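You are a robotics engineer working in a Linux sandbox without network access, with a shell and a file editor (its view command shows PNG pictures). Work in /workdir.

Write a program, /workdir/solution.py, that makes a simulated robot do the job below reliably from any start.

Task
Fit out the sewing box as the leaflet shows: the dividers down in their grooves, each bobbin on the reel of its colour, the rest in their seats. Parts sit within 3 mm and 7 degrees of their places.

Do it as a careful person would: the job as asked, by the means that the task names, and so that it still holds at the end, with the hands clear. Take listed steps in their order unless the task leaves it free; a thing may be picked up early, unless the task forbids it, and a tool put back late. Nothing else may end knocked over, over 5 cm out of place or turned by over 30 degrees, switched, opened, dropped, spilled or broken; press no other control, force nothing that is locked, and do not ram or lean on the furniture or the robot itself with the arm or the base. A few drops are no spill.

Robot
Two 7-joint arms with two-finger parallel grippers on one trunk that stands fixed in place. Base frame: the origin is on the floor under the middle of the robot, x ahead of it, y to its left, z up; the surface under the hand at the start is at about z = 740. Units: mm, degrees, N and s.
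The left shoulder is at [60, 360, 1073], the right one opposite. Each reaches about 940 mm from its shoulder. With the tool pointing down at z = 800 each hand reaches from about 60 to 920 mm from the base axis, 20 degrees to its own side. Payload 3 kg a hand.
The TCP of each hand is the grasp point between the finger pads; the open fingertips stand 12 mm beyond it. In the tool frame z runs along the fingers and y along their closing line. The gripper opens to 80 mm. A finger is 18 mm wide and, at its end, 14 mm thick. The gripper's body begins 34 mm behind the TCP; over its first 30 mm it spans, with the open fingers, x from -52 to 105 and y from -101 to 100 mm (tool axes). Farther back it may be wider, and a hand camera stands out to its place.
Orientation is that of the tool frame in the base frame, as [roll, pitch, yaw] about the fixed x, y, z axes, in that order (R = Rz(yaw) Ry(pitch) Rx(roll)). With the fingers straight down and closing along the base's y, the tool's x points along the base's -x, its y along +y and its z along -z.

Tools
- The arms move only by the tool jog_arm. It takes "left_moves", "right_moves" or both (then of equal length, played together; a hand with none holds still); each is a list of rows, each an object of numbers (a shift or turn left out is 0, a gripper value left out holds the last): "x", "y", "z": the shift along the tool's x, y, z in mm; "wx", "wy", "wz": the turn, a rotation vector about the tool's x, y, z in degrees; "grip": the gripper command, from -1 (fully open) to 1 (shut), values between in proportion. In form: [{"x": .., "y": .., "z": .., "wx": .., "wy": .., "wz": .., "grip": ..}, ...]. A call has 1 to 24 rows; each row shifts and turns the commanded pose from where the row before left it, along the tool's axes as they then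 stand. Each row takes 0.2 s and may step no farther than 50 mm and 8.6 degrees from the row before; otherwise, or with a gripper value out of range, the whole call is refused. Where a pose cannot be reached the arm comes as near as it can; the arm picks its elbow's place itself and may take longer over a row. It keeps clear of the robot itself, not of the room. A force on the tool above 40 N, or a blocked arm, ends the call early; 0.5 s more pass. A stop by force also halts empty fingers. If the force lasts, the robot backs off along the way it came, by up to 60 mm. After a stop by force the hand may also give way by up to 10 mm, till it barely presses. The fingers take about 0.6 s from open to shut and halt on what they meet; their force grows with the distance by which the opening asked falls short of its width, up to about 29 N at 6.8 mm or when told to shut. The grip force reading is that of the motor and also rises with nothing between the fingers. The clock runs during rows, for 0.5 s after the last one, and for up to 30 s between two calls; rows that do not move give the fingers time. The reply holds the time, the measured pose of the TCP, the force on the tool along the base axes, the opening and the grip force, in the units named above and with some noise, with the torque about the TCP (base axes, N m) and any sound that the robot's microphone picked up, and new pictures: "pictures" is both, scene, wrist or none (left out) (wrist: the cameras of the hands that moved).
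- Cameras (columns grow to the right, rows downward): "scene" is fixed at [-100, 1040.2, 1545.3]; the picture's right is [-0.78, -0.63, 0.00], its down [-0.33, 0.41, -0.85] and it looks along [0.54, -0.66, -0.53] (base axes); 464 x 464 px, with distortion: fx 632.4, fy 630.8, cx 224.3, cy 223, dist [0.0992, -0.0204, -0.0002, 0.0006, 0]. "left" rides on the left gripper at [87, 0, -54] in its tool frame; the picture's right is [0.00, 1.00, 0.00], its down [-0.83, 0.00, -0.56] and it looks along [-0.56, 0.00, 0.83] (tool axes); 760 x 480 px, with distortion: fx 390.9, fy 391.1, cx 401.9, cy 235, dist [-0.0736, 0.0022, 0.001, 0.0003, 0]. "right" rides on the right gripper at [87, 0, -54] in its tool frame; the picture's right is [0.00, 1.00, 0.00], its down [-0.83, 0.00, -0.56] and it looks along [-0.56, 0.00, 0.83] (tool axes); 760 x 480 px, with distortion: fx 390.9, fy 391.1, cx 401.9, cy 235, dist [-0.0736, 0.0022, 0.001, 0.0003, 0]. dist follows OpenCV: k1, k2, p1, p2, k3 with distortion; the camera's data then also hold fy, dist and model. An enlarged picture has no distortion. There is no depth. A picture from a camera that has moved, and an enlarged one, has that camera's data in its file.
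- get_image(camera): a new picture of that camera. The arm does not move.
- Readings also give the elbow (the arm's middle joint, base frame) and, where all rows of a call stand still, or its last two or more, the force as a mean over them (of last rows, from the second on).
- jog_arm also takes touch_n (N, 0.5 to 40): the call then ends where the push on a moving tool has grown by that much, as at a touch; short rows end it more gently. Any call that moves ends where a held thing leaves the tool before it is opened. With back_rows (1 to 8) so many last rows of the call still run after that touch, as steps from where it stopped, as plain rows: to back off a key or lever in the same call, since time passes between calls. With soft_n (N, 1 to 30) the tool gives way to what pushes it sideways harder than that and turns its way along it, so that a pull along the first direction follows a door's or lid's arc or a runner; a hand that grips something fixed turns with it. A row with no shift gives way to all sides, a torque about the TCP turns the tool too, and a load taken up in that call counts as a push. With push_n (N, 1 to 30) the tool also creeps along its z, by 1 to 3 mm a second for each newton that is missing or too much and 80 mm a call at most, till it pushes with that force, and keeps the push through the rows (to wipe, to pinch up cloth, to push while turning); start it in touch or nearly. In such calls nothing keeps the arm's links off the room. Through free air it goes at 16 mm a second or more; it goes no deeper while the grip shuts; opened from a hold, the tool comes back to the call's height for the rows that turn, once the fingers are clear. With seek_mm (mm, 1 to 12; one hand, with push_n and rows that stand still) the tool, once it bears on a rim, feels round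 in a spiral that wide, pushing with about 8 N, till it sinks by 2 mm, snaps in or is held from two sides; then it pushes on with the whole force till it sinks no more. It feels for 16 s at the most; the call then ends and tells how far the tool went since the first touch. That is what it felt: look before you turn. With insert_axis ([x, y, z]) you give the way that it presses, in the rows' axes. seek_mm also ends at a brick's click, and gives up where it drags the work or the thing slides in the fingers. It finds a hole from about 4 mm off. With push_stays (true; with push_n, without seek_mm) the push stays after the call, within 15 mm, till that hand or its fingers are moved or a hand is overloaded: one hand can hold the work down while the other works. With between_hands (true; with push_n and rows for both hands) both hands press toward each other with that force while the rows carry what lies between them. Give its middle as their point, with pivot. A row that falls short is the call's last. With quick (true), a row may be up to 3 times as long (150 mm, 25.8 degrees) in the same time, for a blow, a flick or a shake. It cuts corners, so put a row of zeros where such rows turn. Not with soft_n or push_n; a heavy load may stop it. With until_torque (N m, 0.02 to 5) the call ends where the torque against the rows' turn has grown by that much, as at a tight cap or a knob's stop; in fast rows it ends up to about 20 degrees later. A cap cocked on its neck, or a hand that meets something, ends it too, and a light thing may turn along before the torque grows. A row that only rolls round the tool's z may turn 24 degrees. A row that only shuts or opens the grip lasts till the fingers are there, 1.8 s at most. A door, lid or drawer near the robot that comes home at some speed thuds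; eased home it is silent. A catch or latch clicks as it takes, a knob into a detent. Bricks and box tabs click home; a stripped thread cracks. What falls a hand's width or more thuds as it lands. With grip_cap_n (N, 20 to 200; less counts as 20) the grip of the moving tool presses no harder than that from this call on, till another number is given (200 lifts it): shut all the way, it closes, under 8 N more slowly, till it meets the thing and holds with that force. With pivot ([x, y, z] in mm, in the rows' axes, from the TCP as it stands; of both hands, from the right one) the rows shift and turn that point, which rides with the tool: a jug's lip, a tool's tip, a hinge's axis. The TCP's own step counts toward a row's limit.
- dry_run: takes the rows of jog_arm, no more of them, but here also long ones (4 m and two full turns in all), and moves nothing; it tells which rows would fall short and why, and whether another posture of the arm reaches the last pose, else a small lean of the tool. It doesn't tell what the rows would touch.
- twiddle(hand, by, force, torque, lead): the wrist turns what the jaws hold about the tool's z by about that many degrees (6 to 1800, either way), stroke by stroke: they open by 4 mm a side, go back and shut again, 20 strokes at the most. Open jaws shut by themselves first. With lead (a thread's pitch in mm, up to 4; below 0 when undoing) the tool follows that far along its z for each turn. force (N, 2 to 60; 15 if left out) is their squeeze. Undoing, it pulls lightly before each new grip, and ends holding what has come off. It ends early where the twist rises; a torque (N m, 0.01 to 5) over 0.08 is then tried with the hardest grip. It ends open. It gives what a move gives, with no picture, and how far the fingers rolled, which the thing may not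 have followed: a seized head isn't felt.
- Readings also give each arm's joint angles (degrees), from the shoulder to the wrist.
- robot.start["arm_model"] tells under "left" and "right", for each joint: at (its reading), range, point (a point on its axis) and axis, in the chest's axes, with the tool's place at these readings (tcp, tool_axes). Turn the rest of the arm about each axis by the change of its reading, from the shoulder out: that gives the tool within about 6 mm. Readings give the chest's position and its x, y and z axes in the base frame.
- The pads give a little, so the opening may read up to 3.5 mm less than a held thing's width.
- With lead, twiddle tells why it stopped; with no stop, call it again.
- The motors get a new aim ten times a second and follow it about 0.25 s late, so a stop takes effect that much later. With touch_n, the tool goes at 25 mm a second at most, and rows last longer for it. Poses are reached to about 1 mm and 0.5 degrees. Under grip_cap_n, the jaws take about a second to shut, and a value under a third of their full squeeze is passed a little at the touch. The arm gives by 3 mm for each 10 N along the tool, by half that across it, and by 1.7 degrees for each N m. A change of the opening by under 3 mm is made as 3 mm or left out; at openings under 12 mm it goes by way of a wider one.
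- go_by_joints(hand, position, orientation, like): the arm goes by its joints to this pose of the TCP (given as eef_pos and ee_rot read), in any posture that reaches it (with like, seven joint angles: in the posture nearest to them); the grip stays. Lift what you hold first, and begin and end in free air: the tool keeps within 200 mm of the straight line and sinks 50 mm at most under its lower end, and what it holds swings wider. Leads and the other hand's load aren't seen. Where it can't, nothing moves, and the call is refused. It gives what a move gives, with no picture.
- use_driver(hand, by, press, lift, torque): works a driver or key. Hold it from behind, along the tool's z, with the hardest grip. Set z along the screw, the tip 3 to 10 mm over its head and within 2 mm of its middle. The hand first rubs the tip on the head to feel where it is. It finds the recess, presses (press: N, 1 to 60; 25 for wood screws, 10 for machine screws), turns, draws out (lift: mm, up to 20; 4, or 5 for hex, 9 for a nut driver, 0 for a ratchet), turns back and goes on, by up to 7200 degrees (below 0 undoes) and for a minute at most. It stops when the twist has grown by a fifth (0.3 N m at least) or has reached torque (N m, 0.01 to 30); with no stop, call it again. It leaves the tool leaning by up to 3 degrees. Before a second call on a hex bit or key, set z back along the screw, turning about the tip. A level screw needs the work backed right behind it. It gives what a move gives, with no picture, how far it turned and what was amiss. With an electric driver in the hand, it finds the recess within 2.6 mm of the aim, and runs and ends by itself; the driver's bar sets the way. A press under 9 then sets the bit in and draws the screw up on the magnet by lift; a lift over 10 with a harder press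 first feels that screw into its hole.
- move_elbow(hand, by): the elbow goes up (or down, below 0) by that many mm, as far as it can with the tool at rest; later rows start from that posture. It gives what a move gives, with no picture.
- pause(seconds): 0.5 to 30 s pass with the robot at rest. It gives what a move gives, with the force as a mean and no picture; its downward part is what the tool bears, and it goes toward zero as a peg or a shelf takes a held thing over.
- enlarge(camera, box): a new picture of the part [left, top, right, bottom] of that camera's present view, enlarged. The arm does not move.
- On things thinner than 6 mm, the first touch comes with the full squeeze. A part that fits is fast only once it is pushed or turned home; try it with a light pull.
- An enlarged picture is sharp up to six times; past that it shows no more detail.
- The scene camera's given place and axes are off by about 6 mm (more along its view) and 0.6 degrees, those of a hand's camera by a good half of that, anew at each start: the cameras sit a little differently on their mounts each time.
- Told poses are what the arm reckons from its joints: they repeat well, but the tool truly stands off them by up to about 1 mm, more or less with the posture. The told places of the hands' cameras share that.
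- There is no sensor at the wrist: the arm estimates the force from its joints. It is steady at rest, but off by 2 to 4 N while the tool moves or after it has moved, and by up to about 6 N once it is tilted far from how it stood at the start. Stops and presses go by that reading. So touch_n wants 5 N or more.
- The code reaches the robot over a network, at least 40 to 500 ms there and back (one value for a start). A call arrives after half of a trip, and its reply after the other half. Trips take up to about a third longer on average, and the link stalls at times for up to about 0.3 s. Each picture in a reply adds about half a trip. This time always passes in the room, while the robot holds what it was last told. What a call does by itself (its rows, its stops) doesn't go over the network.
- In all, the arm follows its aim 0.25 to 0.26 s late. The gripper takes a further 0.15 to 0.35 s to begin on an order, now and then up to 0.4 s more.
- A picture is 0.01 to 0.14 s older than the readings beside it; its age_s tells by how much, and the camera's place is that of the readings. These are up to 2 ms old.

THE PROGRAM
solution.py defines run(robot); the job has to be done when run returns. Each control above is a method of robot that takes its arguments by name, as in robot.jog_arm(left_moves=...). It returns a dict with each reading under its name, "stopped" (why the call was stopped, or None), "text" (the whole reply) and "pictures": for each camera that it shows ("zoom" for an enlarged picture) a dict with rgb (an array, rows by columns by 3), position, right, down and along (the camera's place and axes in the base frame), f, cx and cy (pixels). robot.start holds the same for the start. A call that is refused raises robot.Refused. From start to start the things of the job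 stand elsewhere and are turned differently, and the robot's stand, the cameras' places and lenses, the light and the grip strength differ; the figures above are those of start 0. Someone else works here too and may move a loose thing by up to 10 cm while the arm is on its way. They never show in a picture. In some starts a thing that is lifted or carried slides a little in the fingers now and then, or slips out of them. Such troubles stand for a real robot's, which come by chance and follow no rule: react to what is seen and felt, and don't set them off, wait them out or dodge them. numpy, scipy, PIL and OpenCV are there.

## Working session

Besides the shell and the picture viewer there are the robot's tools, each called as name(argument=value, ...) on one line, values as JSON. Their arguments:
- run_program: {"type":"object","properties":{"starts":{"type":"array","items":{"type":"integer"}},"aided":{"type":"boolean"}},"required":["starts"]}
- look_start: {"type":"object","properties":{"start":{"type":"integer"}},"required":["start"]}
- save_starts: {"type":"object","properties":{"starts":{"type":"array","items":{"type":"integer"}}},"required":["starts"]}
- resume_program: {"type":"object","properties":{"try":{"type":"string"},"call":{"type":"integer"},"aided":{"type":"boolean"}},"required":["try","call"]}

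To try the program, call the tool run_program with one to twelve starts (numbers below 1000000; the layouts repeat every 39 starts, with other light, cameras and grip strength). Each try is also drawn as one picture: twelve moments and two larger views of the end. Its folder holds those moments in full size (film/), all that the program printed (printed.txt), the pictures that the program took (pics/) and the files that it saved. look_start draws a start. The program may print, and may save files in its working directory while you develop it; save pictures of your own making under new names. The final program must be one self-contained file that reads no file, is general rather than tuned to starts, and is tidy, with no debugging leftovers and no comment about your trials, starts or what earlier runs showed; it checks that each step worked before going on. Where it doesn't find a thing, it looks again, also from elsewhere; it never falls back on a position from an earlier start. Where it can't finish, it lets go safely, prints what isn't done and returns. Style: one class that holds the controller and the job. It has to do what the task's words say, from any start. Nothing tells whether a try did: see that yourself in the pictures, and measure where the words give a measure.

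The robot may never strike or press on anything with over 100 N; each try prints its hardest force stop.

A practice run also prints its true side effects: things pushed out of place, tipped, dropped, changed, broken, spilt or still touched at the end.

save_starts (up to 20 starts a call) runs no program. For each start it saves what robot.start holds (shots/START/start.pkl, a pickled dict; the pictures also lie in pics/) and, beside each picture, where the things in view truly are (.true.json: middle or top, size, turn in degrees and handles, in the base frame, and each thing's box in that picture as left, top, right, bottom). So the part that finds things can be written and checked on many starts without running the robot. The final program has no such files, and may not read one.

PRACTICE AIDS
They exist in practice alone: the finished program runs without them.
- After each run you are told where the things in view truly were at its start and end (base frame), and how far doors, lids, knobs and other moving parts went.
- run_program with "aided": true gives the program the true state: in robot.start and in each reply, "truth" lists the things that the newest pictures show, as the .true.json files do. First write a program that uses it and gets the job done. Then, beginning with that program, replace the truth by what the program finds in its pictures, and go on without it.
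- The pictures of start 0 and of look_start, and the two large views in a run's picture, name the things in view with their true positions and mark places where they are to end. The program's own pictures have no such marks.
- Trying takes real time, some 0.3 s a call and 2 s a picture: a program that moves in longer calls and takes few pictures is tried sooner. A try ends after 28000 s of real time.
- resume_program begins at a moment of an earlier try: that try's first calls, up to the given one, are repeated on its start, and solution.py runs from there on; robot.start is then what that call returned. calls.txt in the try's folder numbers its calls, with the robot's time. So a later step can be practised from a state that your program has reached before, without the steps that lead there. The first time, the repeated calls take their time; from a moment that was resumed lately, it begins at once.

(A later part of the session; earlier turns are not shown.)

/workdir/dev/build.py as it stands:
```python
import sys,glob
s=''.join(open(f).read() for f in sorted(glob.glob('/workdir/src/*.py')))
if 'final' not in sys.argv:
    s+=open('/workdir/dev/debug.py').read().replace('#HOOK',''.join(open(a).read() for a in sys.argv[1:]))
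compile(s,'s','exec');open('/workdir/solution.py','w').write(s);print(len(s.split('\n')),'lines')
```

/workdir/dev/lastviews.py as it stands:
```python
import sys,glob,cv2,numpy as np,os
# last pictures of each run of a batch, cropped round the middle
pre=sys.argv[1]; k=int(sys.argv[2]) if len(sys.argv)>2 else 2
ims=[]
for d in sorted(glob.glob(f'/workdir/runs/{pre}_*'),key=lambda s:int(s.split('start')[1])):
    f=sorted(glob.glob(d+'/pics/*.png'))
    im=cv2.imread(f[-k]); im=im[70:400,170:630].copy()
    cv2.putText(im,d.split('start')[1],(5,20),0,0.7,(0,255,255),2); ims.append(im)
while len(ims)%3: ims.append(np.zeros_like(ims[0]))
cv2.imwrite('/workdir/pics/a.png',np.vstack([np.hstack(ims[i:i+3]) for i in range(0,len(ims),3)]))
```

```bash
cd /workdir; L=runs/049_start3038/log.txt; sed -n '/===== pincushion/,$p' $L | grep -v '^#' | cut -c1-170; echo ----; sed -n '/===== red bobbin/,/===== yellow bobbin/p' $L | cut -c1-190 | head -30; grep check_box $L | cut -c1-90
```

```text
===== pincushion 228
      align pinpoint [-2.06  0.67  0.    0.    0.    0.  ] 0.58
      take pincushion left [662.65 140.74 774.   -19.74  -0.     0.  ] 68.0
      align check_held [-0.84  0.06  0.15 -0.04  0.22  0.  ] 0.65
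      fit [-0.84  0.06  0.15 -0.04  0.22 -0.  ]
      align check_box [-2.12  1.2   0.    0.    0.    0.64] 0.27
      insert 0.1 from [  -0.52    0.35    9.74    0.11    0.11 -106.  ] to [  -0.16   -0.6     0.14    0.11    0.11 -106.  ]
      align sits [0.18 0.17 0.   0.   0.   0.  ] 0.48
      sits pincushion True 1 leave | 0.48 0.47 0.25
===== tape measure 240
      align pinpoint [0.44 0.12 0.   0.   0.   0.  ] 0.8
      take tape measure right [637.87 -42.78 762.    30.9   -0.     0.  ] 58.0
      true [-0.36 -0.16  0.6 ] 0
      align check_held [ 0.84 -0.01 -0.09 -0.03 -0.14 -0.  ] 0.93
      fit [ 0.84 -0.01 -0.09 -0.03 -0.14 -0.  ]
      align check_box [ 2.11 -0.93  0.    0.    0.   -0.23] 0.73
      insert 0.2 from [-0.48 -0.15  8.69 -0.03 -0.08 19.23] to [ 0.16 -0.35  0.19 -0.03 -0.08 19.23]
      align sits [0.36 0.64 0.   0.   0.   0.  ] 0.82
      sits tape measure True 1 leave | 0.82 0.84 0.73
      align check_box [-1.24  1.55  0.    0.    0.    0.05] 0.82
      align sits [-0.7   0.23  0.    0.    0.    0.  ] 0.69
      sits tape measure True 3 inspect | 0.69 0.82 0.74
      align sits [-0.64 -0.11  0.    0.    0.    0.  ] 0.62
      sits pincushion True 3 inspect | 0.62 0.42 0.65
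      align sits [0.08 0.5  0.   0.   0.   0.  ] 0.68
      sits needle tube True 3 inspect | 0.68 0.43 0.5
      align sits [-0.76  0.15  0.    0.    0.    0.  ] 0.77
      sits thimble True 3 inspect | 0.77 -0.0 0.78
      align sits [ 0.62 -0.64  0.    0.    0.    0.  ] 0.71
      sits purple bobbin True 3 inspect | 0.71 0.46 0.89
      align sits [ 0.56 -0.12  0.    0.    0.    0.  ] 0.66
      sits blue bobbin True 3 inspect | 0.66 0.46 0.57
      align sits [0.74 0.13 0.   0.   0.   0.  ] 0.66
      sits green bobbin True 3 inspect | 0.66 0.45 0.75
      align sits [0.43 0.68 0.   0.   0.   0.  ] 0.61
      sits yellow bobbin True 3 inspect | 0.61 0.47 0.8
      align sits [1.08 0.13 0.   0.   0.   0.  ] 0.81
      sits red bobbin True 3 inspect | 0.81 0.43 1.08
      align sits [0.39 0.18 0.   0.   0.   0.  ] 0.59
      sits second short divider True 3 inspect | 0.59 0.82 0.43
      align sits [ 0.03 -0.16  0.    0.    0.    0.  ] 0.7
      sits first short divider True 3 inspect | 0.7 0.81 0.17
      align sits [0.16 0.09 0.   0.   0.   0.  ] 0.71
      sits long divider True 3 inspect | 0.71 0.8 0.19
    end 702.6 cpu 30
----
===== red bobbin 137
#138 t402.9 l n16  p[618.9, 308.8, 814.1] r[179.6, 0.2, 170.6] F[0.4, -1.8, 2.2] T[0.52, 0.25, 0.17] w36.0  
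      align pinpoint [-0.77  0.5   0.    0.    0.    0.  ] 0.98
      take red bobbin left [619.28 308.29 754.5   -9.38  -0.     0.  ] 35.0
#139 t404.0 l n2  p[619.4, 308.9, 800.0] r[179.9, -0.2, 170.7] F[-0.3, -2.7, 0.5] T[0.55, 0.08, 0.0] w36.0  
#140 t407.4 l n14 {'touch_n': 8} p[619.5, 307.9, 755.3] r[179.9, -0.2, 170.6] F[-0.7, -1.6, 1.8] T[0.29, 0.05, 0.18] w36.0  
#141 t408.6 l n1  p[619.5, 307.9, 755.3] r[179.9, -0.2, 170.6] F[-0.4, -1.5, 1.7] T[0.27, 0.08, 0.18] w0.0  
#142 t409.6 l n1  p[619.5, 307.9, 755.3] r[179.9, -0.2, 170.6] F[-0.5, -1.6, 1.3] T[0.29, 0.08, 0.19] w11.9  
#143 t411.1 l n4  p[618.9, 308.6, 825.1] r[179.9, 0.0, 170.6] F[0.0, -2.1, -1.6] T[0.41, 0.08, 0.17] w11.9  
#144 t414.7 l n15  p[441.4, 195.0, 1011.5] r[-179.6, -9.2, -123.3] F[-1.1, -1.1, 1.0] T[0.34, -0.23, 0.04] w79.9  
#145 t418.4 l n15  p[407.1, 276.7, 1011.6] r[-179.8, -9.3, 166.6] F[-0.2, -2.7, 2.3] T[0.48, -0.17, -0.05] w79.9  
#146 t422.1 l n15  p[471.6, 337.6, 1011.4] r[-179.9, -9.2, 96.8] F[0.0, -1.4, 0.7] T[0.28, -0.04, -0.08] w79.9  
      align find_box [ 0.01  0.89  0.    0.    0.   -0.27] 0.84
      align check_box [ 0.01 -0.02  0.    0.    0.   -0.  ] 0.85
#147 t429.1 l n24  p[591.3, 245.1, 993.5] r[179.8, -9.3, -115.5] F[-1.7, -0.9, 1.5] T[0.49, 0.03, 0.09] w79.9  
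#148 t432.8 l n15  p[549.8, 313.1, 993.5] r[179.7, -9.2, 174.9] F[-0.3, -2.6, -1.4] T[0.46, -0.14, 0.05] w79.9  
#149 t436.5 l n15  p[599.8, 375.3, 993.3] r[179.9, -9.3, 104.7] F[-0.1, -1.6, 1.0] T[0.19, -0.03, -0.05] w79.9  
      align refine [-0.86  0.15  0.    0.    0.    0.  ] 0.94
#150 t442.2 l n24  p[675.6, 237.2, 914.9] r[-179.9, -22.5, -121.9] F[-0.6, -2.2, 1.4] T[0.56, -0.06, -0.06] w79.9  
#151 t445.9 l n15  p[677.0, 230.6, 914.7] r[179.9, -22.3, 168.3] F[-1.4, -1.1, 0.5] T[0.23, -0.25, 0.01] w79.9  
#152 t449.6 l n15  p[670.6, 226.0, 914.6] r[-179.8, -22.4, 98.3] F[-0.3, -2.9, -0.1] T[0.56, 0.0, -0.06] w79.9  
      align refine [-0.77 -0.14  0.    0.    0.    0.  ] 0.96
    found red bobbin [672. 232. 746.] tilt 0 true [672.0, 231.0, 746.0] 0
#153 t454.4 l n15  p[671.8, 231.9, 814.8] r[179.9, 0.0, 150.7] F[1.5, -2.2, -0.1] T[0.53, 0.0, 0.04] w35.3  
      align pinpoint [ 0.32 -0.09  0.    0.    0.    0.  ] 0.98
      take red bobbin left [671.37 232.41 754.5  -29.28  -0.     0.  ] 35.0
#154 t455.5 l n2  p[671.9, 231.9, 799.8] r[179.9, 0.0, 150.7] F[-1.3, -3.0, 2.6] T[0.36, -0.12, 0.03] w35.3  
#155 t458.9 l n14 {'touch_n': 8} p[671.9, 232.2, 755.1] r[179.9, 0.0, 150.7] F[-0.6, -1.5, 0.4] T[0.3, 0.09, 0.11] w35.3  
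#156 t460.1 l n1  p[671.9, 232.2, 755.0] r[179.9, 0.0, 150.7] F[-0.6, -1.5, 0.2] T[0.3, 0.08, 0.12] w19.5  
#157 t461.0 l n2  p[671.0, 232.3, 800.0] r[179.9, 0.0, 150.7] F[-1.2, -2.5, 1.4] T[0.34, 0.01, -0.04] w19.5  
      align check_box [-0.06 -0.16  0.    0.    0.   -0.02] 0.89
      align check_box [ 0.05 -0.15  0.    0.    0.   -0.  ] 0.92
      align check_box [-0.19 -0.48  0.    0.    0.    0.08] 0.8
      align check_box [-0.11 -0.1   0.    0.    0.    0.03] 0.75
      align check_box [ 0.27  0.27  0.    0.    0.   -0.01] 0.68
      align check_box [ 0.02 -0.14  0.    0.    0.    0.01] 0.72
      align check_box [ 0.72 -1.01  0.    0.    0.   -0.06] 0.68
      align check_box [-1.02  0.92  0.    0.    0.    0.04] 0.64
      align check_box [-0.3   0.32  0.    0.    0.   -0.01] 0.55
      align check_box [ 0.03 -0.23  0.    0.    0.   -0.12] 0.65
      align check_box [ 0.27 -0.13  0.    0.    0.    0.01] 0.78
      align check_box [ 0.01 -0.02  0.    0.    0.   -0.  ] 0.85
      align check_box [ 0.33 -0.06  0.    0.    0.    0.01] 0.57
      align check_box [ 1.15 -1.12  0.    0.    0.   -0.07] 0.68
      align check_box [ 0.09  0.07  0.    0.    0.   -0.06] 0.62
      align check_box [-0.35 -0.5   0.    0.    0.   -0.13] 0.64
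      align check_box [-0.7   1.04  0.    0.    0.    0.22] 0.62
      align check_box [-1.2   0.12  0.    0.    0.    0.03] 0.4
      align check_box [ 1.97 -1.27  0.    0.    0.   -0.45] 0.5
      align check_box [-2.12  1.2   0.    0.    0.    0.64] 0.27
      align check_box [ 2.11 -0.93  0.    0.    0.   -0.23] 0.73
      align check_box [-1.24  1.55  0.    0.    0.    0.05] 0.82
```

```bash
cd /workdir; python3 dev/build.py final; python3 dev/lint.py; awk 'length>115' src/*.py; grep -c -i -E "truth|debug|pickle" solution.py; rm -rf src_v12; cp -r src src_v12; md5sum solution.py
```

```text
1757 lines
unused methods set()
unknown self attrs set()
unused globals set()
box_edges unused {'frame', 'view'} missing set()
0
ffea790ce2f8df8af2e427cdc28df6a4  solution.py
```

run_program(starts=[3040])

```text
start 3040: the program ran to its end; ended at 682 s after 245 calls; force stops 0; side effects: none; picture: runs/050_start3040/film.png
truly, at the start (base frame, mm): sewing box middle [600.0, 163.0, 774.0], turned -88.0 degrees; long divider middle [560.0, 428.0, 759.0], turned 0.0 degrees; short divider middle [561.0, 392.0, 759.0], turned 0.0 degrees; short divider middle [561.0, 356.0, 759.0], turned 0.0 degrees; red cotton reel middle [534.0, -124.0, 760.0], turned -116.0 degrees; red bobbin middle [561.0, -274.0, 746.0], turned 12.0 degrees; yellow cotton reel middle [745.0, -29.0, 760.0], turned 57.0 degrees; yellow bobbin middle [470.0, 120.0, 746.0], turned -134.0 degrees; green cotton reel middle [507.0, -179.0, 760.0], turned 96.0 degrees; green bobbin middle [748.0, -226.0, 746.0], turned -110.0 degrees; blue cotton reel middle [487.0, -62.0, 760.0], turned 115.0 degrees; blue bobbin middle [425.0, 237.0, 746.0], turned -85.0 degrees; purple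 cotton reel middle [731.0, -160.0, 760.0], turned 79.0 degrees; purple bobbin middle [745.0, -85.0, 746.0], turned -102.0 degrees; needle tube middle [841.0, -174.0, 772.0], turned 42.0 degrees; round tape measure middle [641.0, -88.0, 750.0], turned -15.0 degrees
truly, at the end (base frame, mm): sewing box middle [600.0, 162.0, 774.0], turned -88.0 degrees; long divider middle [600.0, 162.0, 765.0], turned -88.0 degrees; short divider middle [598.0, 207.0, 765.0], turned 3.0 degrees; short divider middle [602.0, 118.0, 765.0], turned 2.0 degrees; red cotton reel middle [636.0, 273.0, 772.0], turned -141.0 degrees; red bobbin middle [636.0, 273.0, 798.0], turned -159.0 degrees; yellow cotton reel middle [637.0, 231.0, 772.0], turned 12.0 degrees; yellow bobbin middle [638.0, 232.0, 798.0], turned -113.0 degrees; green cotton reel middle [640.0, 184.0, 772.0], turned 142.0 degrees; green bobbin middle [640.0, 184.0, 798.0], turned -80.0 degrees; blue cotton reel middle [643.0, 97.0, 772.0], turned 160.0 degrees; blue bobbin middle [643.0, 96.0, 798.0], turned -90.0 degrees; purple cotton reel middle [645.0, 55.0, 772.0], turned 144.0 degrees; purple bobbin middle [645.0, 55.0, 798.0], turned -87.0 degrees; needle tube middle [641.0, 143.0, 784.0], turned -18.0 degrees; round tape measure middle [557.0, 249.0, 762.0], turned -75.0 degrees
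green bobbin: it is not where it was
The box is fitted out.
```

run_program(starts=[3041,5000,5003,5006,5009,5012,5015,5018,5021,5024,5027,5030])

```text
start 3041: the program ran to its end; ended at 661 s after 232 calls; force stops 0; side effects: none; picture: runs/051_start3041/film.png
truly, at the start (base frame, mm): sewing box middle [548.0, 141.0, 774.0], turned -144.0 degrees; long divider middle [570.0, 460.0, 759.0], turned -4.0 degrees; short divider middle [567.0, 424.0, 759.0], turned -4.0 degrees; short divider middle [565.0, 388.0, 759.0], turned -4.0 degrees; red cotton reel middle [853.0, -134.0, 760.0], turned -151.0 degrees; red bobbin middle [537.0, -90.0, 746.0], turned 83.0 degrees; yellow cotton reel middle [695.0, -294.0, 760.0], turned 156.0 degrees; yellow bobbin middle [613.0, -44.0, 746.0], turned -168.0 degrees; green cotton reel middle [753.0, -200.0, 760.0], turned 115.0 degrees; green bobbin middle [884.0, -189.0, 746.0], turned -155.0 degrees; blue cotton reel middle [752.0, -10.0, 760.0], turned 34.0 degrees; blue bobbin middle [739.0, -141.0, 746.0], turned 49.0 degrees; purple cotton reel middle [418.0, -77.0, 760.0], turned -19.0 degrees; purple bobbin middle [785.0, 189.0, 746.0], turned -91.0 degrees; needle tube middle [658.0, -59.0, 772.0], turned 153.0 degrees; round tape measure middle [580.0, -235.0, 750.0], turned 111.0 degrees
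truly, at the end (base frame, mm): sewing box middle [499.0, 94.0, 774.0], turned -153.0 degrees; long divider middle [499.0, 94.0, 765.0], turned 27.0 degrees; short divider middle [459.0, 74.0, 765.0], turned -63.0 degrees; short divider middle [540.0, 115.0, 765.0], turned -63.0 degrees; red cotton reel middle [615.0, 107.0, 772.0], turned 49.0 degrees; red bobbin middle [615.0, 106.0, 798.0], turned 98.0 degrees; yellow cotton reel middle [579.0, 89.0, 772.0], turned -170.0 degrees; yellow bobbin middle [578.0, 88.0, 798.0], turned 112.0 degrees; green cotton reel middle [536.0, 67.0, 772.0], turned 141.0 degrees; green bobbin middle [536.0, 67.0, 798.0], turned 65.0 degrees; blue cotton reel middle [456.0, 28.0, 772.0], turned 52.0 degrees; blue bobbin middle [457.0, 28.0, 798.0], turned 119.0 degrees; purple cotton reel middle [420.0, 10.0, 772.0], turned -13.0 degrees; purple bobbin middle [419.0, 9.0, 798.0], turned -116.0 degrees; needle tube middle [498.0, 48.0, 784.0], turned 168.0 degrees; round tape measure middle [561.0, 168.0, 762.0], turned 73.0 degrees
The box is fitted out.

start 5000: the program ran to its end; ended at 675 s after 248 calls; force stops 0; side effects: none; picture: runs/051_start5000/film.png
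truly, at the start (base frame, mm): sewing box middle [654.0, 260.0, 774.0], turned 174.0 degrees; long divider middle [705.0, 494.0, 759.0], turned 28.0 degrees; short divider middle [722.0, 462.0, 759.0], turned 28.0 degrees; short divider middle [739.0, 430.0, 759.0], turned 28.0 degrees; red cotton reel middle [474.0, 150.0, 760.0], turned -171.0 degrees; red bobbin middle [672.0, 31.0, 746.0], turned 7.0 degrees; yellow cotton reel middle [914.0, -152.0, 760.0], turned -149.0 degrees; yellow bobbin middle [602.0, 101.0, 746.0], turned -80.0 degrees; green cotton reel middle [617.0, 25.0, 760.0], turned -37.0 degrees; green bobbin middle [629.0, -32.0, 746.0], turned -41.0 degrees; blue cotton reel middle [788.0, -88.0, 760.0], turned -121.0 degrees; blue bobbin middle [475.0, 52.0, 746.0], turned -147.0 degrees; purple cotton reel middle [455.0, -91.0, 760.0], turned 107.0 degrees; purple bobbin middle [567.0, -19.0, 746.0], turned 141.0 degrees; needle tube middle [789.0, -2.0, 772.0], turned 48.0 degrees; round tape measure middle [780.0, 112.0, 750.0], turned 107.0 degrees
truly, at the end (base frame, mm): sewing box middle [653.0, 259.0, 774.0], turned 175.0 degrees; long divider middle [653.0, 260.0, 765.0], turned -5.0 degrees; short divider middle [699.0, 256.0, 765.0], turned -95.0 degrees; short divider middle [609.0, 264.0, 765.0], turned -95.0 degrees; red cotton reel middle [758.0, 209.0, 772.0], turned -166.0 degrees; red bobbin middle [758.0, 209.0, 798.0], turned 23.0 degrees; yellow cotton reel middle [717.0, 213.0, 772.0], turned -145.0 degrees; yellow bobbin middle [718.0, 213.0, 798.0], turned -65.0 degrees; green cotton reel middle [670.0, 218.0, 772.0], turned -17.0 degrees; green bobbin middle [670.0, 218.0, 798.0], turned -21.0 degrees; blue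 cotton reel middle [582.0, 227.0, 772.0], turned -136.0 degrees; blue bobbin middle [582.0, 226.0, 798.0], turned -127.0 degrees; purple cotton reel middle [542.0, 231.0, 772.0], turned 82.0 degrees; purple bobbin middle [541.0, 231.0, 798.0], turned 156.0 degrees; needle tube middle [629.0, 222.0, 784.0], turned 33.0 degrees; round tape measure middle [745.0, 291.0, 762.0], turned 9.0 degrees
The box is fitted out.

start 5003: the program ran to its end; ended at 826 s after 285 calls; force stops 0; side effects: none; picture: runs/051_start5003/film.png
truly, at the start (base frame, mm): sewing box middle [522.0, 308.0, 774.0], turned -8.0 degrees; long divider middle [575.0, 526.0, 759.0], turned -8.0 degrees; short divider middle [570.0, 490.0, 759.0], turned -8.0 degrees; short divider middle [565.0, 455.0, 759.0], turned -8.0 degrees; red cotton reel middle [699.0, 89.0, 760.0], turned -174.0 degrees; red bobbin middle [535.0, 51.0, 746.0], turned 3.0 degrees; yellow cotton reel middle [765.0, -148.0, 760.0], turned 41.0 degrees; yellow bobbin middle [695.0, -184.0, 746.0], turned -78.0 degrees; green cotton reel middle [538.0, 6.0, 760.0], turned -146.0 degrees; green bobbin middle [684.0, 171.0, 746.0], turned 24.0 degrees; blue cotton reel middle [631.0, -57.0, 760.0], turned 133.0 degrees; blue bobbin middle [527.0, 107.0, 746.0], turned 145.0 degrees; purple cotton reel middle [474.0, -4.0, 760.0], turned 73.0 degrees; purple bobbin middle [753.0, 26.0, 746.0], turned -135.0 degrees; needle tube middle [755.0, 88.0, 772.0], turned 8.0 degrees; round tape measure middle [602.0, 51.0, 750.0], turned -127.0 degrees
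truly, at the end (base frame, mm): sewing box middle [521.0, 309.0, 774.0], turned -8.0 degrees; long divider middle [521.0, 308.0, 765.0], turned -8.0 degrees; short divider middle [477.0, 314.0, 765.0], turned 82.0 degrees; short divider middle [566.0, 302.0, 765.0], turned 82.0 degrees; red cotton reel middle [419.0, 364.0, 772.0], turned -144.0 degrees; red bobbin middle [420.0, 363.0, 798.0], turned 43.0 degrees; yellow cotton reel middle [460.0, 358.0, 772.0], turned 57.0 degrees; yellow bobbin middle [459.0, 358.0, 798.0], turned 107.0 degrees; green cotton reel middle [508.0, 351.0, 772.0], turned -111.0 degrees; green bobbin middle [507.0, 352.0, 798.0], turned 38.0 degrees; blue cotton reel middle [595.0, 339.0, 772.0], turned -153.0 degrees; blue bobbin middle [594.0, 339.0, 798.0], turned 170.0 degrees; purple cotton reel middle [634.0, 333.0, 772.0], turned 94.0 degrees; purple bobbin middle [636.0, 333.0, 798.0], turned 166.0 degrees; needle tube middle [548.0, 345.0, 784.0], turned 23.0 degrees; round tape measure middle [430.0, 282.0, 762.0], turned -27.0 degrees
blue reel: it slipped out of the fingers
The box is fitted out.

start 5006: the program ran to its end; ended at 811 s after 271 calls; force stops 0; side effects: none; picture: runs/051_start5006/film.png
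truly, at the start (base frame, mm): sewing box middle [695.0, 200.0, 774.0], turned -82.0 degrees; long divider middle [662.0, 470.0, 759.0], turned -23.0 degrees; short divider middle [648.0, 437.0, 759.0], turned -23.0 degrees; short divider middle [634.0, 404.0, 759.0], turned -23.0 degrees; red cotton reel middle [509.0, 196.0, 760.0], turned 135.0 degrees; red bobbin middle [525.0, 119.0, 746.0], turned 77.0 degrees; yellow cotton reel middle [618.0, -163.0, 760.0], turned -158.0 degrees; yellow bobbin middle [734.0, -16.0, 746.0], turned -135.0 degrees; green cotton reel middle [555.0, -141.0, 760.0], turned -146.0 degrees; green bobbin middle [489.0, -159.0, 746.0], turned -87.0 degrees; blue cotton reel middle [927.0, -141.0, 760.0], turned 43.0 degrees; blue bobbin middle [780.0, -152.0, 746.0], turned 165.0 degrees; purple cotton reel middle [718.0, -106.0, 760.0], turned -89.0 degrees; purple bobbin middle [580.0, -33.0, 746.0], turned 49.0 degrees; needle tube middle [516.0, -254.0, 772.0], turned 125.0 degrees; round tape measure middle [837.0, -84.0, 750.0], turned -115.0 degrees
truly, at the end (base frame, mm): sewing box middle [696.0, 200.0, 774.0], turned -82.0 degrees; long divider middle [696.0, 200.0, 765.0], turned -82.0 degrees; short divider middle [690.0, 244.0, 765.0], turned 8.0 degrees; short divider middle [702.0, 155.0, 765.0], turned 8.0 degrees; red cotton reel middle [721.0, 313.0, 772.0], turned 90.0 degrees; red bobbin middle [720.0, 313.0, 798.0], turned 106.0 degrees; yellow cotton reel middle [726.0, 272.0, 772.0], turned 172.0 degrees; yellow bobbin middle [727.0, 273.0, 798.0], turned -125.0 degrees; green cotton reel middle [733.0, 225.0, 772.0], turned -171.0 degrees; green bobbin middle [733.0, 225.0, 798.0], turned -47.0 degrees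; blue cotton reel middle [745.0, 138.0, 772.0], turned -12.0 degrees; blue bobbin middle [746.0, 138.0, 798.0], turned -165.0 degrees; purple cotton reel middle [751.0, 97.0, 772.0], turned 31.0 degrees; purple bobbin middle [751.0, 97.0, 798.0], turned 68.0 degrees; needle tube middle [739.0, 185.0, 784.0], turned 150.0 degrees; round tape measure middle [646.0, 281.0, 762.0], turned -111.0 degrees
The box is fitted out.

start 5009: the program ran to its end; ended at 625 s after 236 calls; force stops 0; side effects: none; picture: runs/051_start5009/film.png
truly, at the start (base frame, mm): sewing box middle [619.0, 121.0, 774.0], turned 176.0 degrees; long divider middle [635.0, 378.0, 759.0], turned -28.0 degrees; short divider middle [618.0, 346.0, 759.0], turned -28.0 degrees; short divider middle [602.0, 314.0, 759.0], turned -28.0 degrees; red cotton reel middle [734.0, -396.0, 760.0], turned -171.0 degrees; red bobbin middle [722.0, -110.0, 746.0], turned -20.0 degrees; yellow cotton reel middle [524.0, -325.0, 760.0], turned 177.0 degrees; yellow bobbin middle [491.0, -161.0, 746.0], turned -100.0 degrees; green cotton reel middle [365.0, -153.0, 760.0], turned -34.0 degrees; green bobbin middle [434.0, -23.0, 746.0], turned 82.0 degrees; blue cotton reel middle [584.0, -8.0, 760.0], turned -177.0 degrees; blue bobbin middle [776.0, -5.0, 746.0], turned 47.0 degrees; purple cotton reel middle [653.0, -153.0, 760.0], turned -21.0 degrees; purple bobbin middle [798.0, -117.0, 746.0], turned -95.0 degrees; needle tube middle [562.0, -167.0, 772.0], turned -107.0 degrees; round tape measure middle [928.0, -189.0, 750.0], turned 2.0 degrees
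truly, at the end (base frame, mm): sewing box middle [619.0, 120.0, 774.0], turned 176.0 degrees; long divider middle [619.0, 121.0, 765.0], turned -4.0 degrees; short divider middle [664.0, 117.0, 765.0], turned -94.0 degrees; short divider middle [574.0, 124.0, 765.0], turned -94.0 degrees; red cotton reel middle [726.0, 73.0, 772.0], turned 14.0 degrees; red bobbin middle [725.0, 73.0, 798.0], turned -4.0 degrees; yellow cotton reel middle [685.0, 76.0, 772.0], turned -178.0 degrees; yellow bobbin middle [685.0, 76.0, 798.0], turned -89.0 degrees; green cotton reel middle [636.0, 79.0, 772.0], turned -54.0 degrees; green bobbin middle [637.0, 80.0, 798.0], turned 72.0 degrees; blue cotton reel middle [548.0, 86.0, 772.0], turned 148.0 degrees; blue bobbin middle [548.0, 85.0, 798.0], turned -79.0 degrees; purple cotton reel middle [507.0, 88.0, 772.0], turned -26.0 degrees; purple bobbin middle [507.0, 88.0, 798.0], turned -65.0 degrees; needle tube middle [596.0, 82.0, 784.0], turned -82.0 degrees; round tape measure middle [709.0, 154.0, 762.0], turned 20.0 degrees
The box is fitted out.

start 5012: the program ran to its end; ended at 650 s after 240 calls; force stops 0; side effects: none; picture: runs/051_start5012/film.png
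truly, at the start (base frame, mm): sewing box middle [500.0, 166.0, 774.0], turned -178.0 degrees; long divider middle [637.0, 411.0, 759.0], turned -4.0 degrees; short divider middle [634.0, 375.0, 759.0], turned -4.0 degrees; short divider middle [632.0, 340.0, 759.0], turned -4.0 degrees; red cotton reel middle [409.0, -65.0, 760.0], turned 99.0 degrees; red bobbin middle [623.0, -181.0, 746.0], turned 8.0 degrees; yellow cotton reel middle [542.0, -144.0, 760.0], turned -138.0 degrees; yellow bobbin middle [774.0, -280.0, 746.0], turned -127.0 degrees; green cotton reel middle [738.0, -367.0, 760.0], turned 124.0 degrees; green bobbin middle [599.0, -2.0, 746.0], turned 50.0 degrees; blue cotton reel middle [373.0, -291.0, 760.0], turned 94.0 degrees; blue bobbin middle [709.0, -240.0, 746.0], turned -105.0 degrees; purple cotton reel middle [716.0, -77.0, 760.0], turned -13.0 degrees; purple bobbin middle [751.0, 69.0, 746.0], turned 52.0 degrees; needle tube middle [664.0, -214.0, 772.0], turned 177.0 degrees; round tape measure middle [640.0, -99.0, 750.0], turned -119.0 degrees
truly, at the end (base frame, mm): sewing box middle [500.0, 166.0, 774.0], turned -178.0 degrees; long divider middle [500.0, 166.0, 765.0], turned 2.0 degrees; short divider middle [456.0, 164.0, 765.0], turned -88.0 degrees; short divider middle [545.0, 168.0, 765.0], turned -88.0 degrees; red cotton reel middle [611.0, 130.0, 772.0], turned 74.0 degrees; red bobbin middle [611.0, 129.0, 798.0], turned -52.0 degrees; yellow cotton reel middle [570.0, 128.0, 772.0], turned -143.0 degrees; yellow bobbin middle [569.0, 128.0, 798.0], turned -86.0 degrees; green cotton reel middle [522.0, 127.0, 772.0], turned 144.0 degrees; green bobbin middle [522.0, 127.0, 798.0], turned 65.0 degrees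; blue cotton reel middle [434.0, 124.0, 772.0], turned 98.0 degrees; blue bobbin middle [434.0, 124.0, 798.0], turned -55.0 degrees; purple cotton reel middle [393.0, 123.0, 772.0], turned -17.0 degrees; purple bobbin middle [393.0, 123.0, 798.0], turned 32.0 degrees; needle tube middle [480.0, 125.0, 784.0], turned -148.0 degrees; round tape measure middle [587.0, 207.0, 762.0], turned 90.0 degrees
blue bobbin: it is not where it was
The box is fitted out.

start 5015: the program ran to its end; ended at 807 s after 289 calls; force stops 0; side effects: none; picture: runs/051_start5015/film.png
truly, at the start (base frame, mm): sewing box middle [598.0, 245.0, 774.0], turned -94.0 degrees; long divider middle [679.0, 538.0, 759.0], turned -7.0 degrees; short divider middle [675.0, 502.0, 759.0], turned -7.0 degrees; short divider middle [670.0, 467.0, 759.0], turned -7.0 degrees; red cotton reel middle [866.0, -28.0, 760.0], turned -89.0 degrees; red bobbin middle [754.0, 368.0, 746.0], turned 5.0 degrees; yellow cotton reel middle [432.0, 179.0, 760.0], turned 154.0 degrees; yellow bobbin middle [739.0, 75.0, 746.0], turned -157.0 degrees; green cotton reel middle [745.0, -128.0, 760.0], turned 129.0 degrees; green bobbin middle [356.0, -163.0, 746.0], turned 22.0 degrees; blue cotton reel middle [667.0, 68.0, 760.0], turned -88.0 degrees; blue bobbin middle [348.0, 214.0, 746.0], turned 30.0 degrees; purple cotton reel middle [645.0, -48.0, 760.0], turned -98.0 degrees; purple bobbin middle [551.0, -46.0, 746.0], turned -29.0 degrees; needle tube middle [597.0, 51.0, 772.0], turned 146.0 degrees; round tape measure middle [349.0, 90.0, 750.0], turned -83.0 degrees
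truly, at the end (base frame, mm): sewing box middle [597.0, 244.0, 774.0], turned -94.0 degrees; long divider middle [597.0, 244.0, 765.0], turned -94.0 degrees; short divider middle [601.0, 289.0, 765.0], turned -4.0 degrees; short divider middle [594.0, 200.0, 765.0], turned -4.0 degrees; red cotton reel middle [646.0, 350.0, 772.0], turned -48.0 degrees; red bobbin middle [646.0, 350.0, 798.0], turned 20.0 degrees; yellow cotton reel middle [643.0, 309.0, 772.0], turned -111.0 degrees; yellow bobbin middle [643.0, 309.0, 798.0], turned -147.0 degrees; green cotton reel middle [639.0, 261.0, 772.0], turned 74.0 degrees; green bobbin middle [640.0, 261.0, 798.0], turned 71.0 degrees; blue cotton reel middle [633.0, 173.0, 772.0], turned -83.0 degrees; blue bobbin middle [633.0, 173.0, 798.0], turned 36.0 degrees; purple cotton reel middle [630.0, 133.0, 772.0], turned -58.0 degrees; purple bobbin middle [630.0, 133.0, 798.0], turned -23.0 degrees; needle tube middle [636.0, 220.0, 784.0], turned 141.0 degrees; round tape measure middle [565.0, 334.0, 762.0], turned -83.0 degrees
green bobbin: the fingers did not get hold of it
The box is fitted out.

start 5018: the program ran to its end; ended at 660 s after 234 calls; force stops 0; side effects: none; picture: runs/051_start5018/film.png
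truly, at the start (base frame, mm): sewing box middle [695.0, 226.0, 774.0], turned -73.0 degrees; long divider middle [553.0, 543.0, 759.0], turned 24.0 degrees; short divider middle [568.0, 510.0, 759.0], turned 24.0 degrees; short divider middle [583.0, 478.0, 759.0], turned 24.0 degrees; red cotton reel middle [528.0, 351.0, 760.0], turned 22.0 degrees; red bobbin middle [507.0, 291.0, 746.0], turned -85.0 degrees; yellow cotton reel middle [472.0, -185.0, 760.0], turned 56.0 degrees; yellow bobbin middle [514.0, -132.0, 746.0], turned -138.0 degrees; green cotton reel middle [590.0, -7.0, 760.0], turned 163.0 degrees; green bobbin middle [829.0, -126.0, 746.0], turned 153.0 degrees; blue cotton reel middle [535.0, 113.0, 760.0], turned -144.0 degrees; blue bobbin middle [679.0, -21.0, 746.0], turned -113.0 degrees; purple cotton reel middle [601.0, -77.0, 760.0], turned -90.0 degrees; purple bobbin middle [722.0, -2.0, 746.0], turned 176.0 degrees; needle tube middle [673.0, 31.0, 772.0], turned 125.0 degrees; round tape measure middle [399.0, 245.0, 750.0], turned 31.0 degrees
truly, at the end (base frame, mm): sewing box middle [695.0, 226.0, 774.0], turned -72.0 degrees; long divider middle [695.0, 226.0, 765.0], turned -72.0 degrees; short divider middle [709.0, 183.0, 765.0], turned 18.0 degrees; short divider middle [681.0, 269.0, 765.0], turned 18.0 degrees; red cotton reel middle [700.0, 341.0, 772.0], turned -25.0 degrees; red bobbin middle [700.0, 341.0, 798.0], turned -75.0 degrees; yellow cotton reel middle [713.0, 302.0, 772.0], turned 51.0 degrees; yellow bobbin middle [712.0, 303.0, 798.0], turned -95.0 degrees; green cotton reel middle [727.0, 257.0, 772.0], turned 142.0 degrees; green bobbin middle [727.0, 256.0, 798.0], turned 148.0 degrees; blue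 cotton reel middle [754.0, 173.0, 772.0], turned -169.0 degrees; blue bobbin middle [753.0, 173.0, 798.0], turned 172.0 degrees; purple cotton reel middle [767.0, 134.0, 772.0], turned -105.0 degrees; purple bobbin middle [765.0, 134.0, 798.0], turned -129.0 degrees; needle tube middle [739.0, 217.0, 784.0], turned 135.0 degrees; round tape measure middle [632.0, 297.0, 762.0], turned 31.0 degrees
The box is fitted out.

start 5021: the program ran to its end; ended at 775 s after 296 calls; force stops 0; side effects: none; picture: runs/051_start5021/film.png
truly, at the start (base frame, mm): sewing box middle [702.0, 126.0, 774.0], turned -105.0 degrees; long divider middle [591.0, 420.0, 759.0], turned -26.0 degrees; short divider middle [576.0, 388.0, 759.0], turned -26.0 degrees; short divider middle [560.0, 356.0, 759.0], turned -26.0 degrees; red cotton reel middle [613.0, -329.0, 760.0], turned 137.0 degrees; red bobbin middle [809.0, -210.0, 746.0], turned -54.0 degrees; yellow cotton reel middle [595.0, -275.0, 760.0], turned 152.0 degrees; yellow bobbin middle [714.0, -72.0, 746.0], turned -1.0 degrees; green cotton reel middle [517.0, 205.0, 760.0], turned -147.0 degrees; green bobbin middle [669.0, -96.0, 746.0], turned -160.0 degrees; blue cotton reel middle [493.0, -10.0, 760.0], turned 45.0 degrees; blue bobbin middle [594.0, -168.0, 746.0], turned -6.0 degrees; purple cotton reel middle [550.0, 107.0, 760.0], turned 111.0 degrees; purple bobbin middle [617.0, -124.0, 746.0], turned -104.0 degrees; needle tube middle [762.0, -112.0, 772.0], turned -73.0 degrees; round tape measure middle [461.0, -306.0, 750.0], turned -97.0 degrees
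truly, at the end (base frame, mm): sewing box middle [702.0, 126.0, 774.0], turned -105.0 degrees; long divider middle [701.0, 126.0, 765.0], turned -105.0 degrees; short divider middle [713.0, 169.0, 765.0], turned -15.0 degrees; short divider middle [690.0, 82.0, 765.0], turned -15.0 degrees; red cotton reel middle [769.0, 220.0, 772.0], turned -108.0 degrees; red bobbin middle [768.0, 220.0, 798.0], turned -34.0 degrees; yellow cotton reel middle [758.0, 181.0, 772.0], turned -109.0 degrees; yellow bobbin middle [758.0, 181.0, 798.0], turned 9.0 degrees; green cotton reel middle [746.0, 135.0, 772.0], turned 144.0 degrees; green bobbin middle [746.0, 134.0, 798.0], turned -135.0 degrees; blue cotton reel middle [723.0, 50.0, 772.0], turned 70.0 degrees; blue bobbin middle [723.0, 50.0, 798.0], turned 9.0 degrees; purple cotton reel middle [712.0, 10.0, 772.0], turned 46.0 degrees; purple bobbin middle [713.0, 10.0, 798.0], turned -99.0 degrees; needle tube middle [735.0, 94.0, 784.0], turned 118.0 degrees; round tape measure middle [687.0, 220.0, 762.0], turned -102.0 degrees
The box is fitted out.

start 5024: the program ran to its end; ended at 1773 s after 516 calls; force stops 0; side effects: none; picture: runs/051_start5024/film.png
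truly, at the start (base frame, mm): sewing box middle [491.0, 53.0, 774.0], turned -4.0 degrees; long divider middle [690.0, 389.0, 759.0], turned -3.0 degrees; short divider middle [689.0, 353.0, 759.0], turned -3.0 degrees; short divider middle [687.0, 317.0, 759.0], turned -3.0 degrees; red cotton reel middle [567.0, -106.0, 760.0], turned -78.0 degrees; red bobbin middle [755.0, -110.0, 746.0], turned 147.0 degrees; yellow cotton reel middle [345.0, -82.0, 760.0], turned -122.0 degrees; yellow bobbin middle [557.0, -155.0, 746.0], turned -25.0 degrees; green cotton reel middle [385.0, -195.0, 760.0], turned -145.0 degrees; green bobbin middle [722.0, -191.0, 746.0], turned 18.0 degrees; blue cotton reel middle [624.0, 187.0, 760.0], turned 151.0 degrees; blue bobbin middle [577.0, -376.0, 746.0], turned 129.0 degrees; purple cotton reel middle [727.0, 2.0, 760.0], turned 0.0 degrees; purple bobbin middle [419.0, -130.0, 746.0], turned -88.0 degrees; needle tube middle [516.0, -160.0, 772.0], turned 16.0 degrees; round tape measure middle [606.0, -232.0, 750.0], turned 165.0 degrees
truly, at the end (base frame, mm): sewing box middle [491.0, 53.0, 774.0], turned -4.0 degrees; long divider middle [491.0, 53.0, 765.0], turned -4.0 degrees; short divider middle [446.0, 56.0, 765.0], turned -94.0 degrees; short divider middle [536.0, 51.0, 765.0], turned -94.0 degrees; red cotton reel middle [386.0, 100.0, 772.0], turned -93.0 degrees; red bobbin middle [385.0, 100.0, 798.0], turned 180.0 degrees; yellow cotton reel middle [426.0, 97.0, 772.0], turned -157.0 degrees; yellow bobbin middle [426.0, 97.0, 798.0], turned -25.0 degrees; green cotton reel middle [473.0, 94.0, 772.0], turned -160.0 degrees; green bobbin middle [474.0, 95.0, 798.0], turned 47.0 degrees; blue cotton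 reel middle [562.0, 88.0, 772.0], turned 166.0 degrees; blue bobbin middle [561.0, 89.0, 798.0], turned 174.0 degrees; purple cotton reel middle [603.0, 86.0, 772.0], turned 6.0 degrees; purple bobbin middle [603.0, 85.0, 798.0], turned -95.0 degrees; needle tube middle [515.0, 91.0, 784.0], turned 45.0 degrees; round tape measure middle [401.0, 21.0, 762.0], turned -165.0 degrees
second short divider: it slipped out of the fingers
red bobbin: it slipped out of the fingers
purple bobbin: it is not where it was
needle tube: the right hand did not get through: it fell short
needle tube: the right hand did not get through: it fell short
needle tube: the right hand did not get through: it fell short
needle tube: it is not where it was
needle tube: the left hand did not get through: it fell short
The box is fitted out.

start 5027: the program ran to its end; ended at 661 s after 250 calls; force stops 0; side effects: none; picture: runs/051_start5027/film.png
truly, at the start (base frame, mm): sewing box middle [484.0, 261.0, 774.0], turned 81.0 degrees; long divider middle [674.0, 521.0, 759.0], turned 3.0 degrees; short divider middle [676.0, 485.0, 759.0], turned 3.0 degrees; short divider middle [678.0, 449.0, 759.0], turned 3.0 degrees; red cotton reel middle [518.0, -245.0, 760.0], turned 120.0 degrees; red bobbin middle [620.0, 307.0, 746.0], turned -103.0 degrees; yellow cotton reel middle [343.0, 84.0, 760.0], turned -165.0 degrees; yellow bobbin middle [477.0, -92.0, 746.0], turned -121.0 degrees; green cotton reel middle [462.0, 31.0, 760.0], turned 44.0 degrees; green bobbin middle [422.0, -106.0, 746.0], turned 144.0 degrees; blue cotton reel middle [312.0, 161.0, 760.0], turned 67.0 degrees; blue bobbin middle [724.0, -114.0, 746.0], turned -101.0 degrees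; purple cotton reel middle [627.0, 54.0, 760.0], turned 5.0 degrees; purple bobbin middle [534.0, 27.0, 746.0], turned -138.0 degrees; needle tube middle [620.0, -173.0, 772.0], turned 56.0 degrees; round tape measure middle [637.0, -42.0, 750.0], turned -23.0 degrees
truly, at the end (base frame, mm): sewing box middle [484.0, 260.0, 774.0], turned 80.0 degrees; long divider middle [484.0, 260.0, 765.0], turned -99.0 degrees; short divider middle [477.0, 216.0, 765.0], turned 170.0 degrees; short divider middle [491.0, 305.0, 765.0], turned 170.0 degrees; red cotton reel middle [426.0, 160.0, 772.0], turned 175.0 degrees; red bobbin middle [427.0, 159.0, 798.0], turned -123.0 degrees; yellow cotton reel middle [433.0, 200.0, 772.0], turned 150.0 degrees; yellow bobbin middle [433.0, 201.0, 798.0], turned -96.0 degrees; green cotton reel middle [441.0, 248.0, 772.0], turned 4.0 degrees; green bobbin middle [441.0, 248.0, 798.0], turned 169.0 degrees; blue cotton reel middle [456.0, 334.0, 772.0], turned 172.0 degrees; blue bobbin middle [456.0, 335.0, 798.0], turned -51.0 degrees; purple cotton reel middle [462.0, 374.0, 772.0], turned 100.0 degrees; purple bobbin middle [462.0, 374.0, 798.0], turned -103.0 degrees; needle tube middle [447.0, 288.0, 784.0], turned 96.0 degrees; round tape measure middle [507.0, 168.0, 762.0], turned 77.0 degrees
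The box is fitted out.

start 5030: the program ran to its end; ended at 785 s after 263 calls; force stops 0; side effects: none; picture: runs/051_start5030/film.png
truly, at the start (base frame, mm): sewing box middle [548.0, 141.0, 774.0], turned -144.0 degrees; long divider middle [570.0, 460.0, 759.0], turned -4.0 degrees; short divider middle [567.0, 424.0, 759.0], turned -4.0 degrees; short divider middle [565.0, 388.0, 759.0], turned -4.0 degrees; red cotton reel middle [853.0, -133.0, 760.0], turned -151.0 degrees; red bobbin middle [537.0, -90.0, 746.0], turned 83.0 degrees; yellow cotton reel middle [695.0, -293.0, 760.0], turned 156.0 degrees; yellow bobbin middle [613.0, -44.0, 746.0], turned -168.0 degrees; green cotton reel middle [753.0, -199.0, 760.0], turned 115.0 degrees; green bobbin middle [884.0, -189.0, 746.0], turned -155.0 degrees; blue cotton reel middle [752.0, -10.0, 760.0], turned 34.0 degrees; blue bobbin middle [739.0, -140.0, 746.0], turned 49.0 degrees; purple cotton reel middle [418.0, -77.0, 760.0], turned -19.0 degrees; purple bobbin middle [785.0, 189.0, 746.0], turned -91.0 degrees; needle tube middle [658.0, -59.0, 772.0], turned 153.0 degrees; round tape measure middle [580.0, -234.0, 750.0], turned 111.0 degrees
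truly, at the end (base frame, mm): sewing box middle [548.0, 141.0, 774.0], turned -144.0 degrees; long divider middle [548.0, 141.0, 765.0], turned 36.0 degrees; short divider middle [511.0, 115.0, 765.0], turned -54.0 degrees; short divider middle [584.0, 167.0, 765.0], turned -54.0 degrees; red cotton reel middle [660.0, 172.0, 772.0], turned -111.0 degrees; red bobbin middle [660.0, 172.0, 798.0], turned 108.0 degrees; yellow cotton reel middle [626.0, 149.0, 772.0], turned -169.0 degrees; yellow bobbin middle [626.0, 148.0, 798.0], turned 122.0 degrees; green cotton reel middle [588.0, 120.0, 772.0], turned 140.0 degrees; green bobbin middle [588.0, 120.0, 798.0], turned 46.0 degrees; blue cotton reel middle [517.0, 69.0, 772.0], turned 49.0 degrees; blue bobbin middle [516.0, 69.0, 798.0], turned 120.0 degrees; purple cotton reel middle [483.0, 45.0, 772.0], turned -9.0 degrees; purple bobbin middle [482.0, 45.0, 798.0], turned -128.0 degrees; needle tube middle [554.0, 96.0, 784.0], turned 168.0 degrees; round tape measure middle [597.0, 224.0, 762.0], turned 76.0 degrees
purple bobbin: it is not where it was
pincushion: it is not where it was
The box is fitted out.
```

```bash
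cd /workdir
python3 dev/lastviews.py 051
```

```text
(no output)
```

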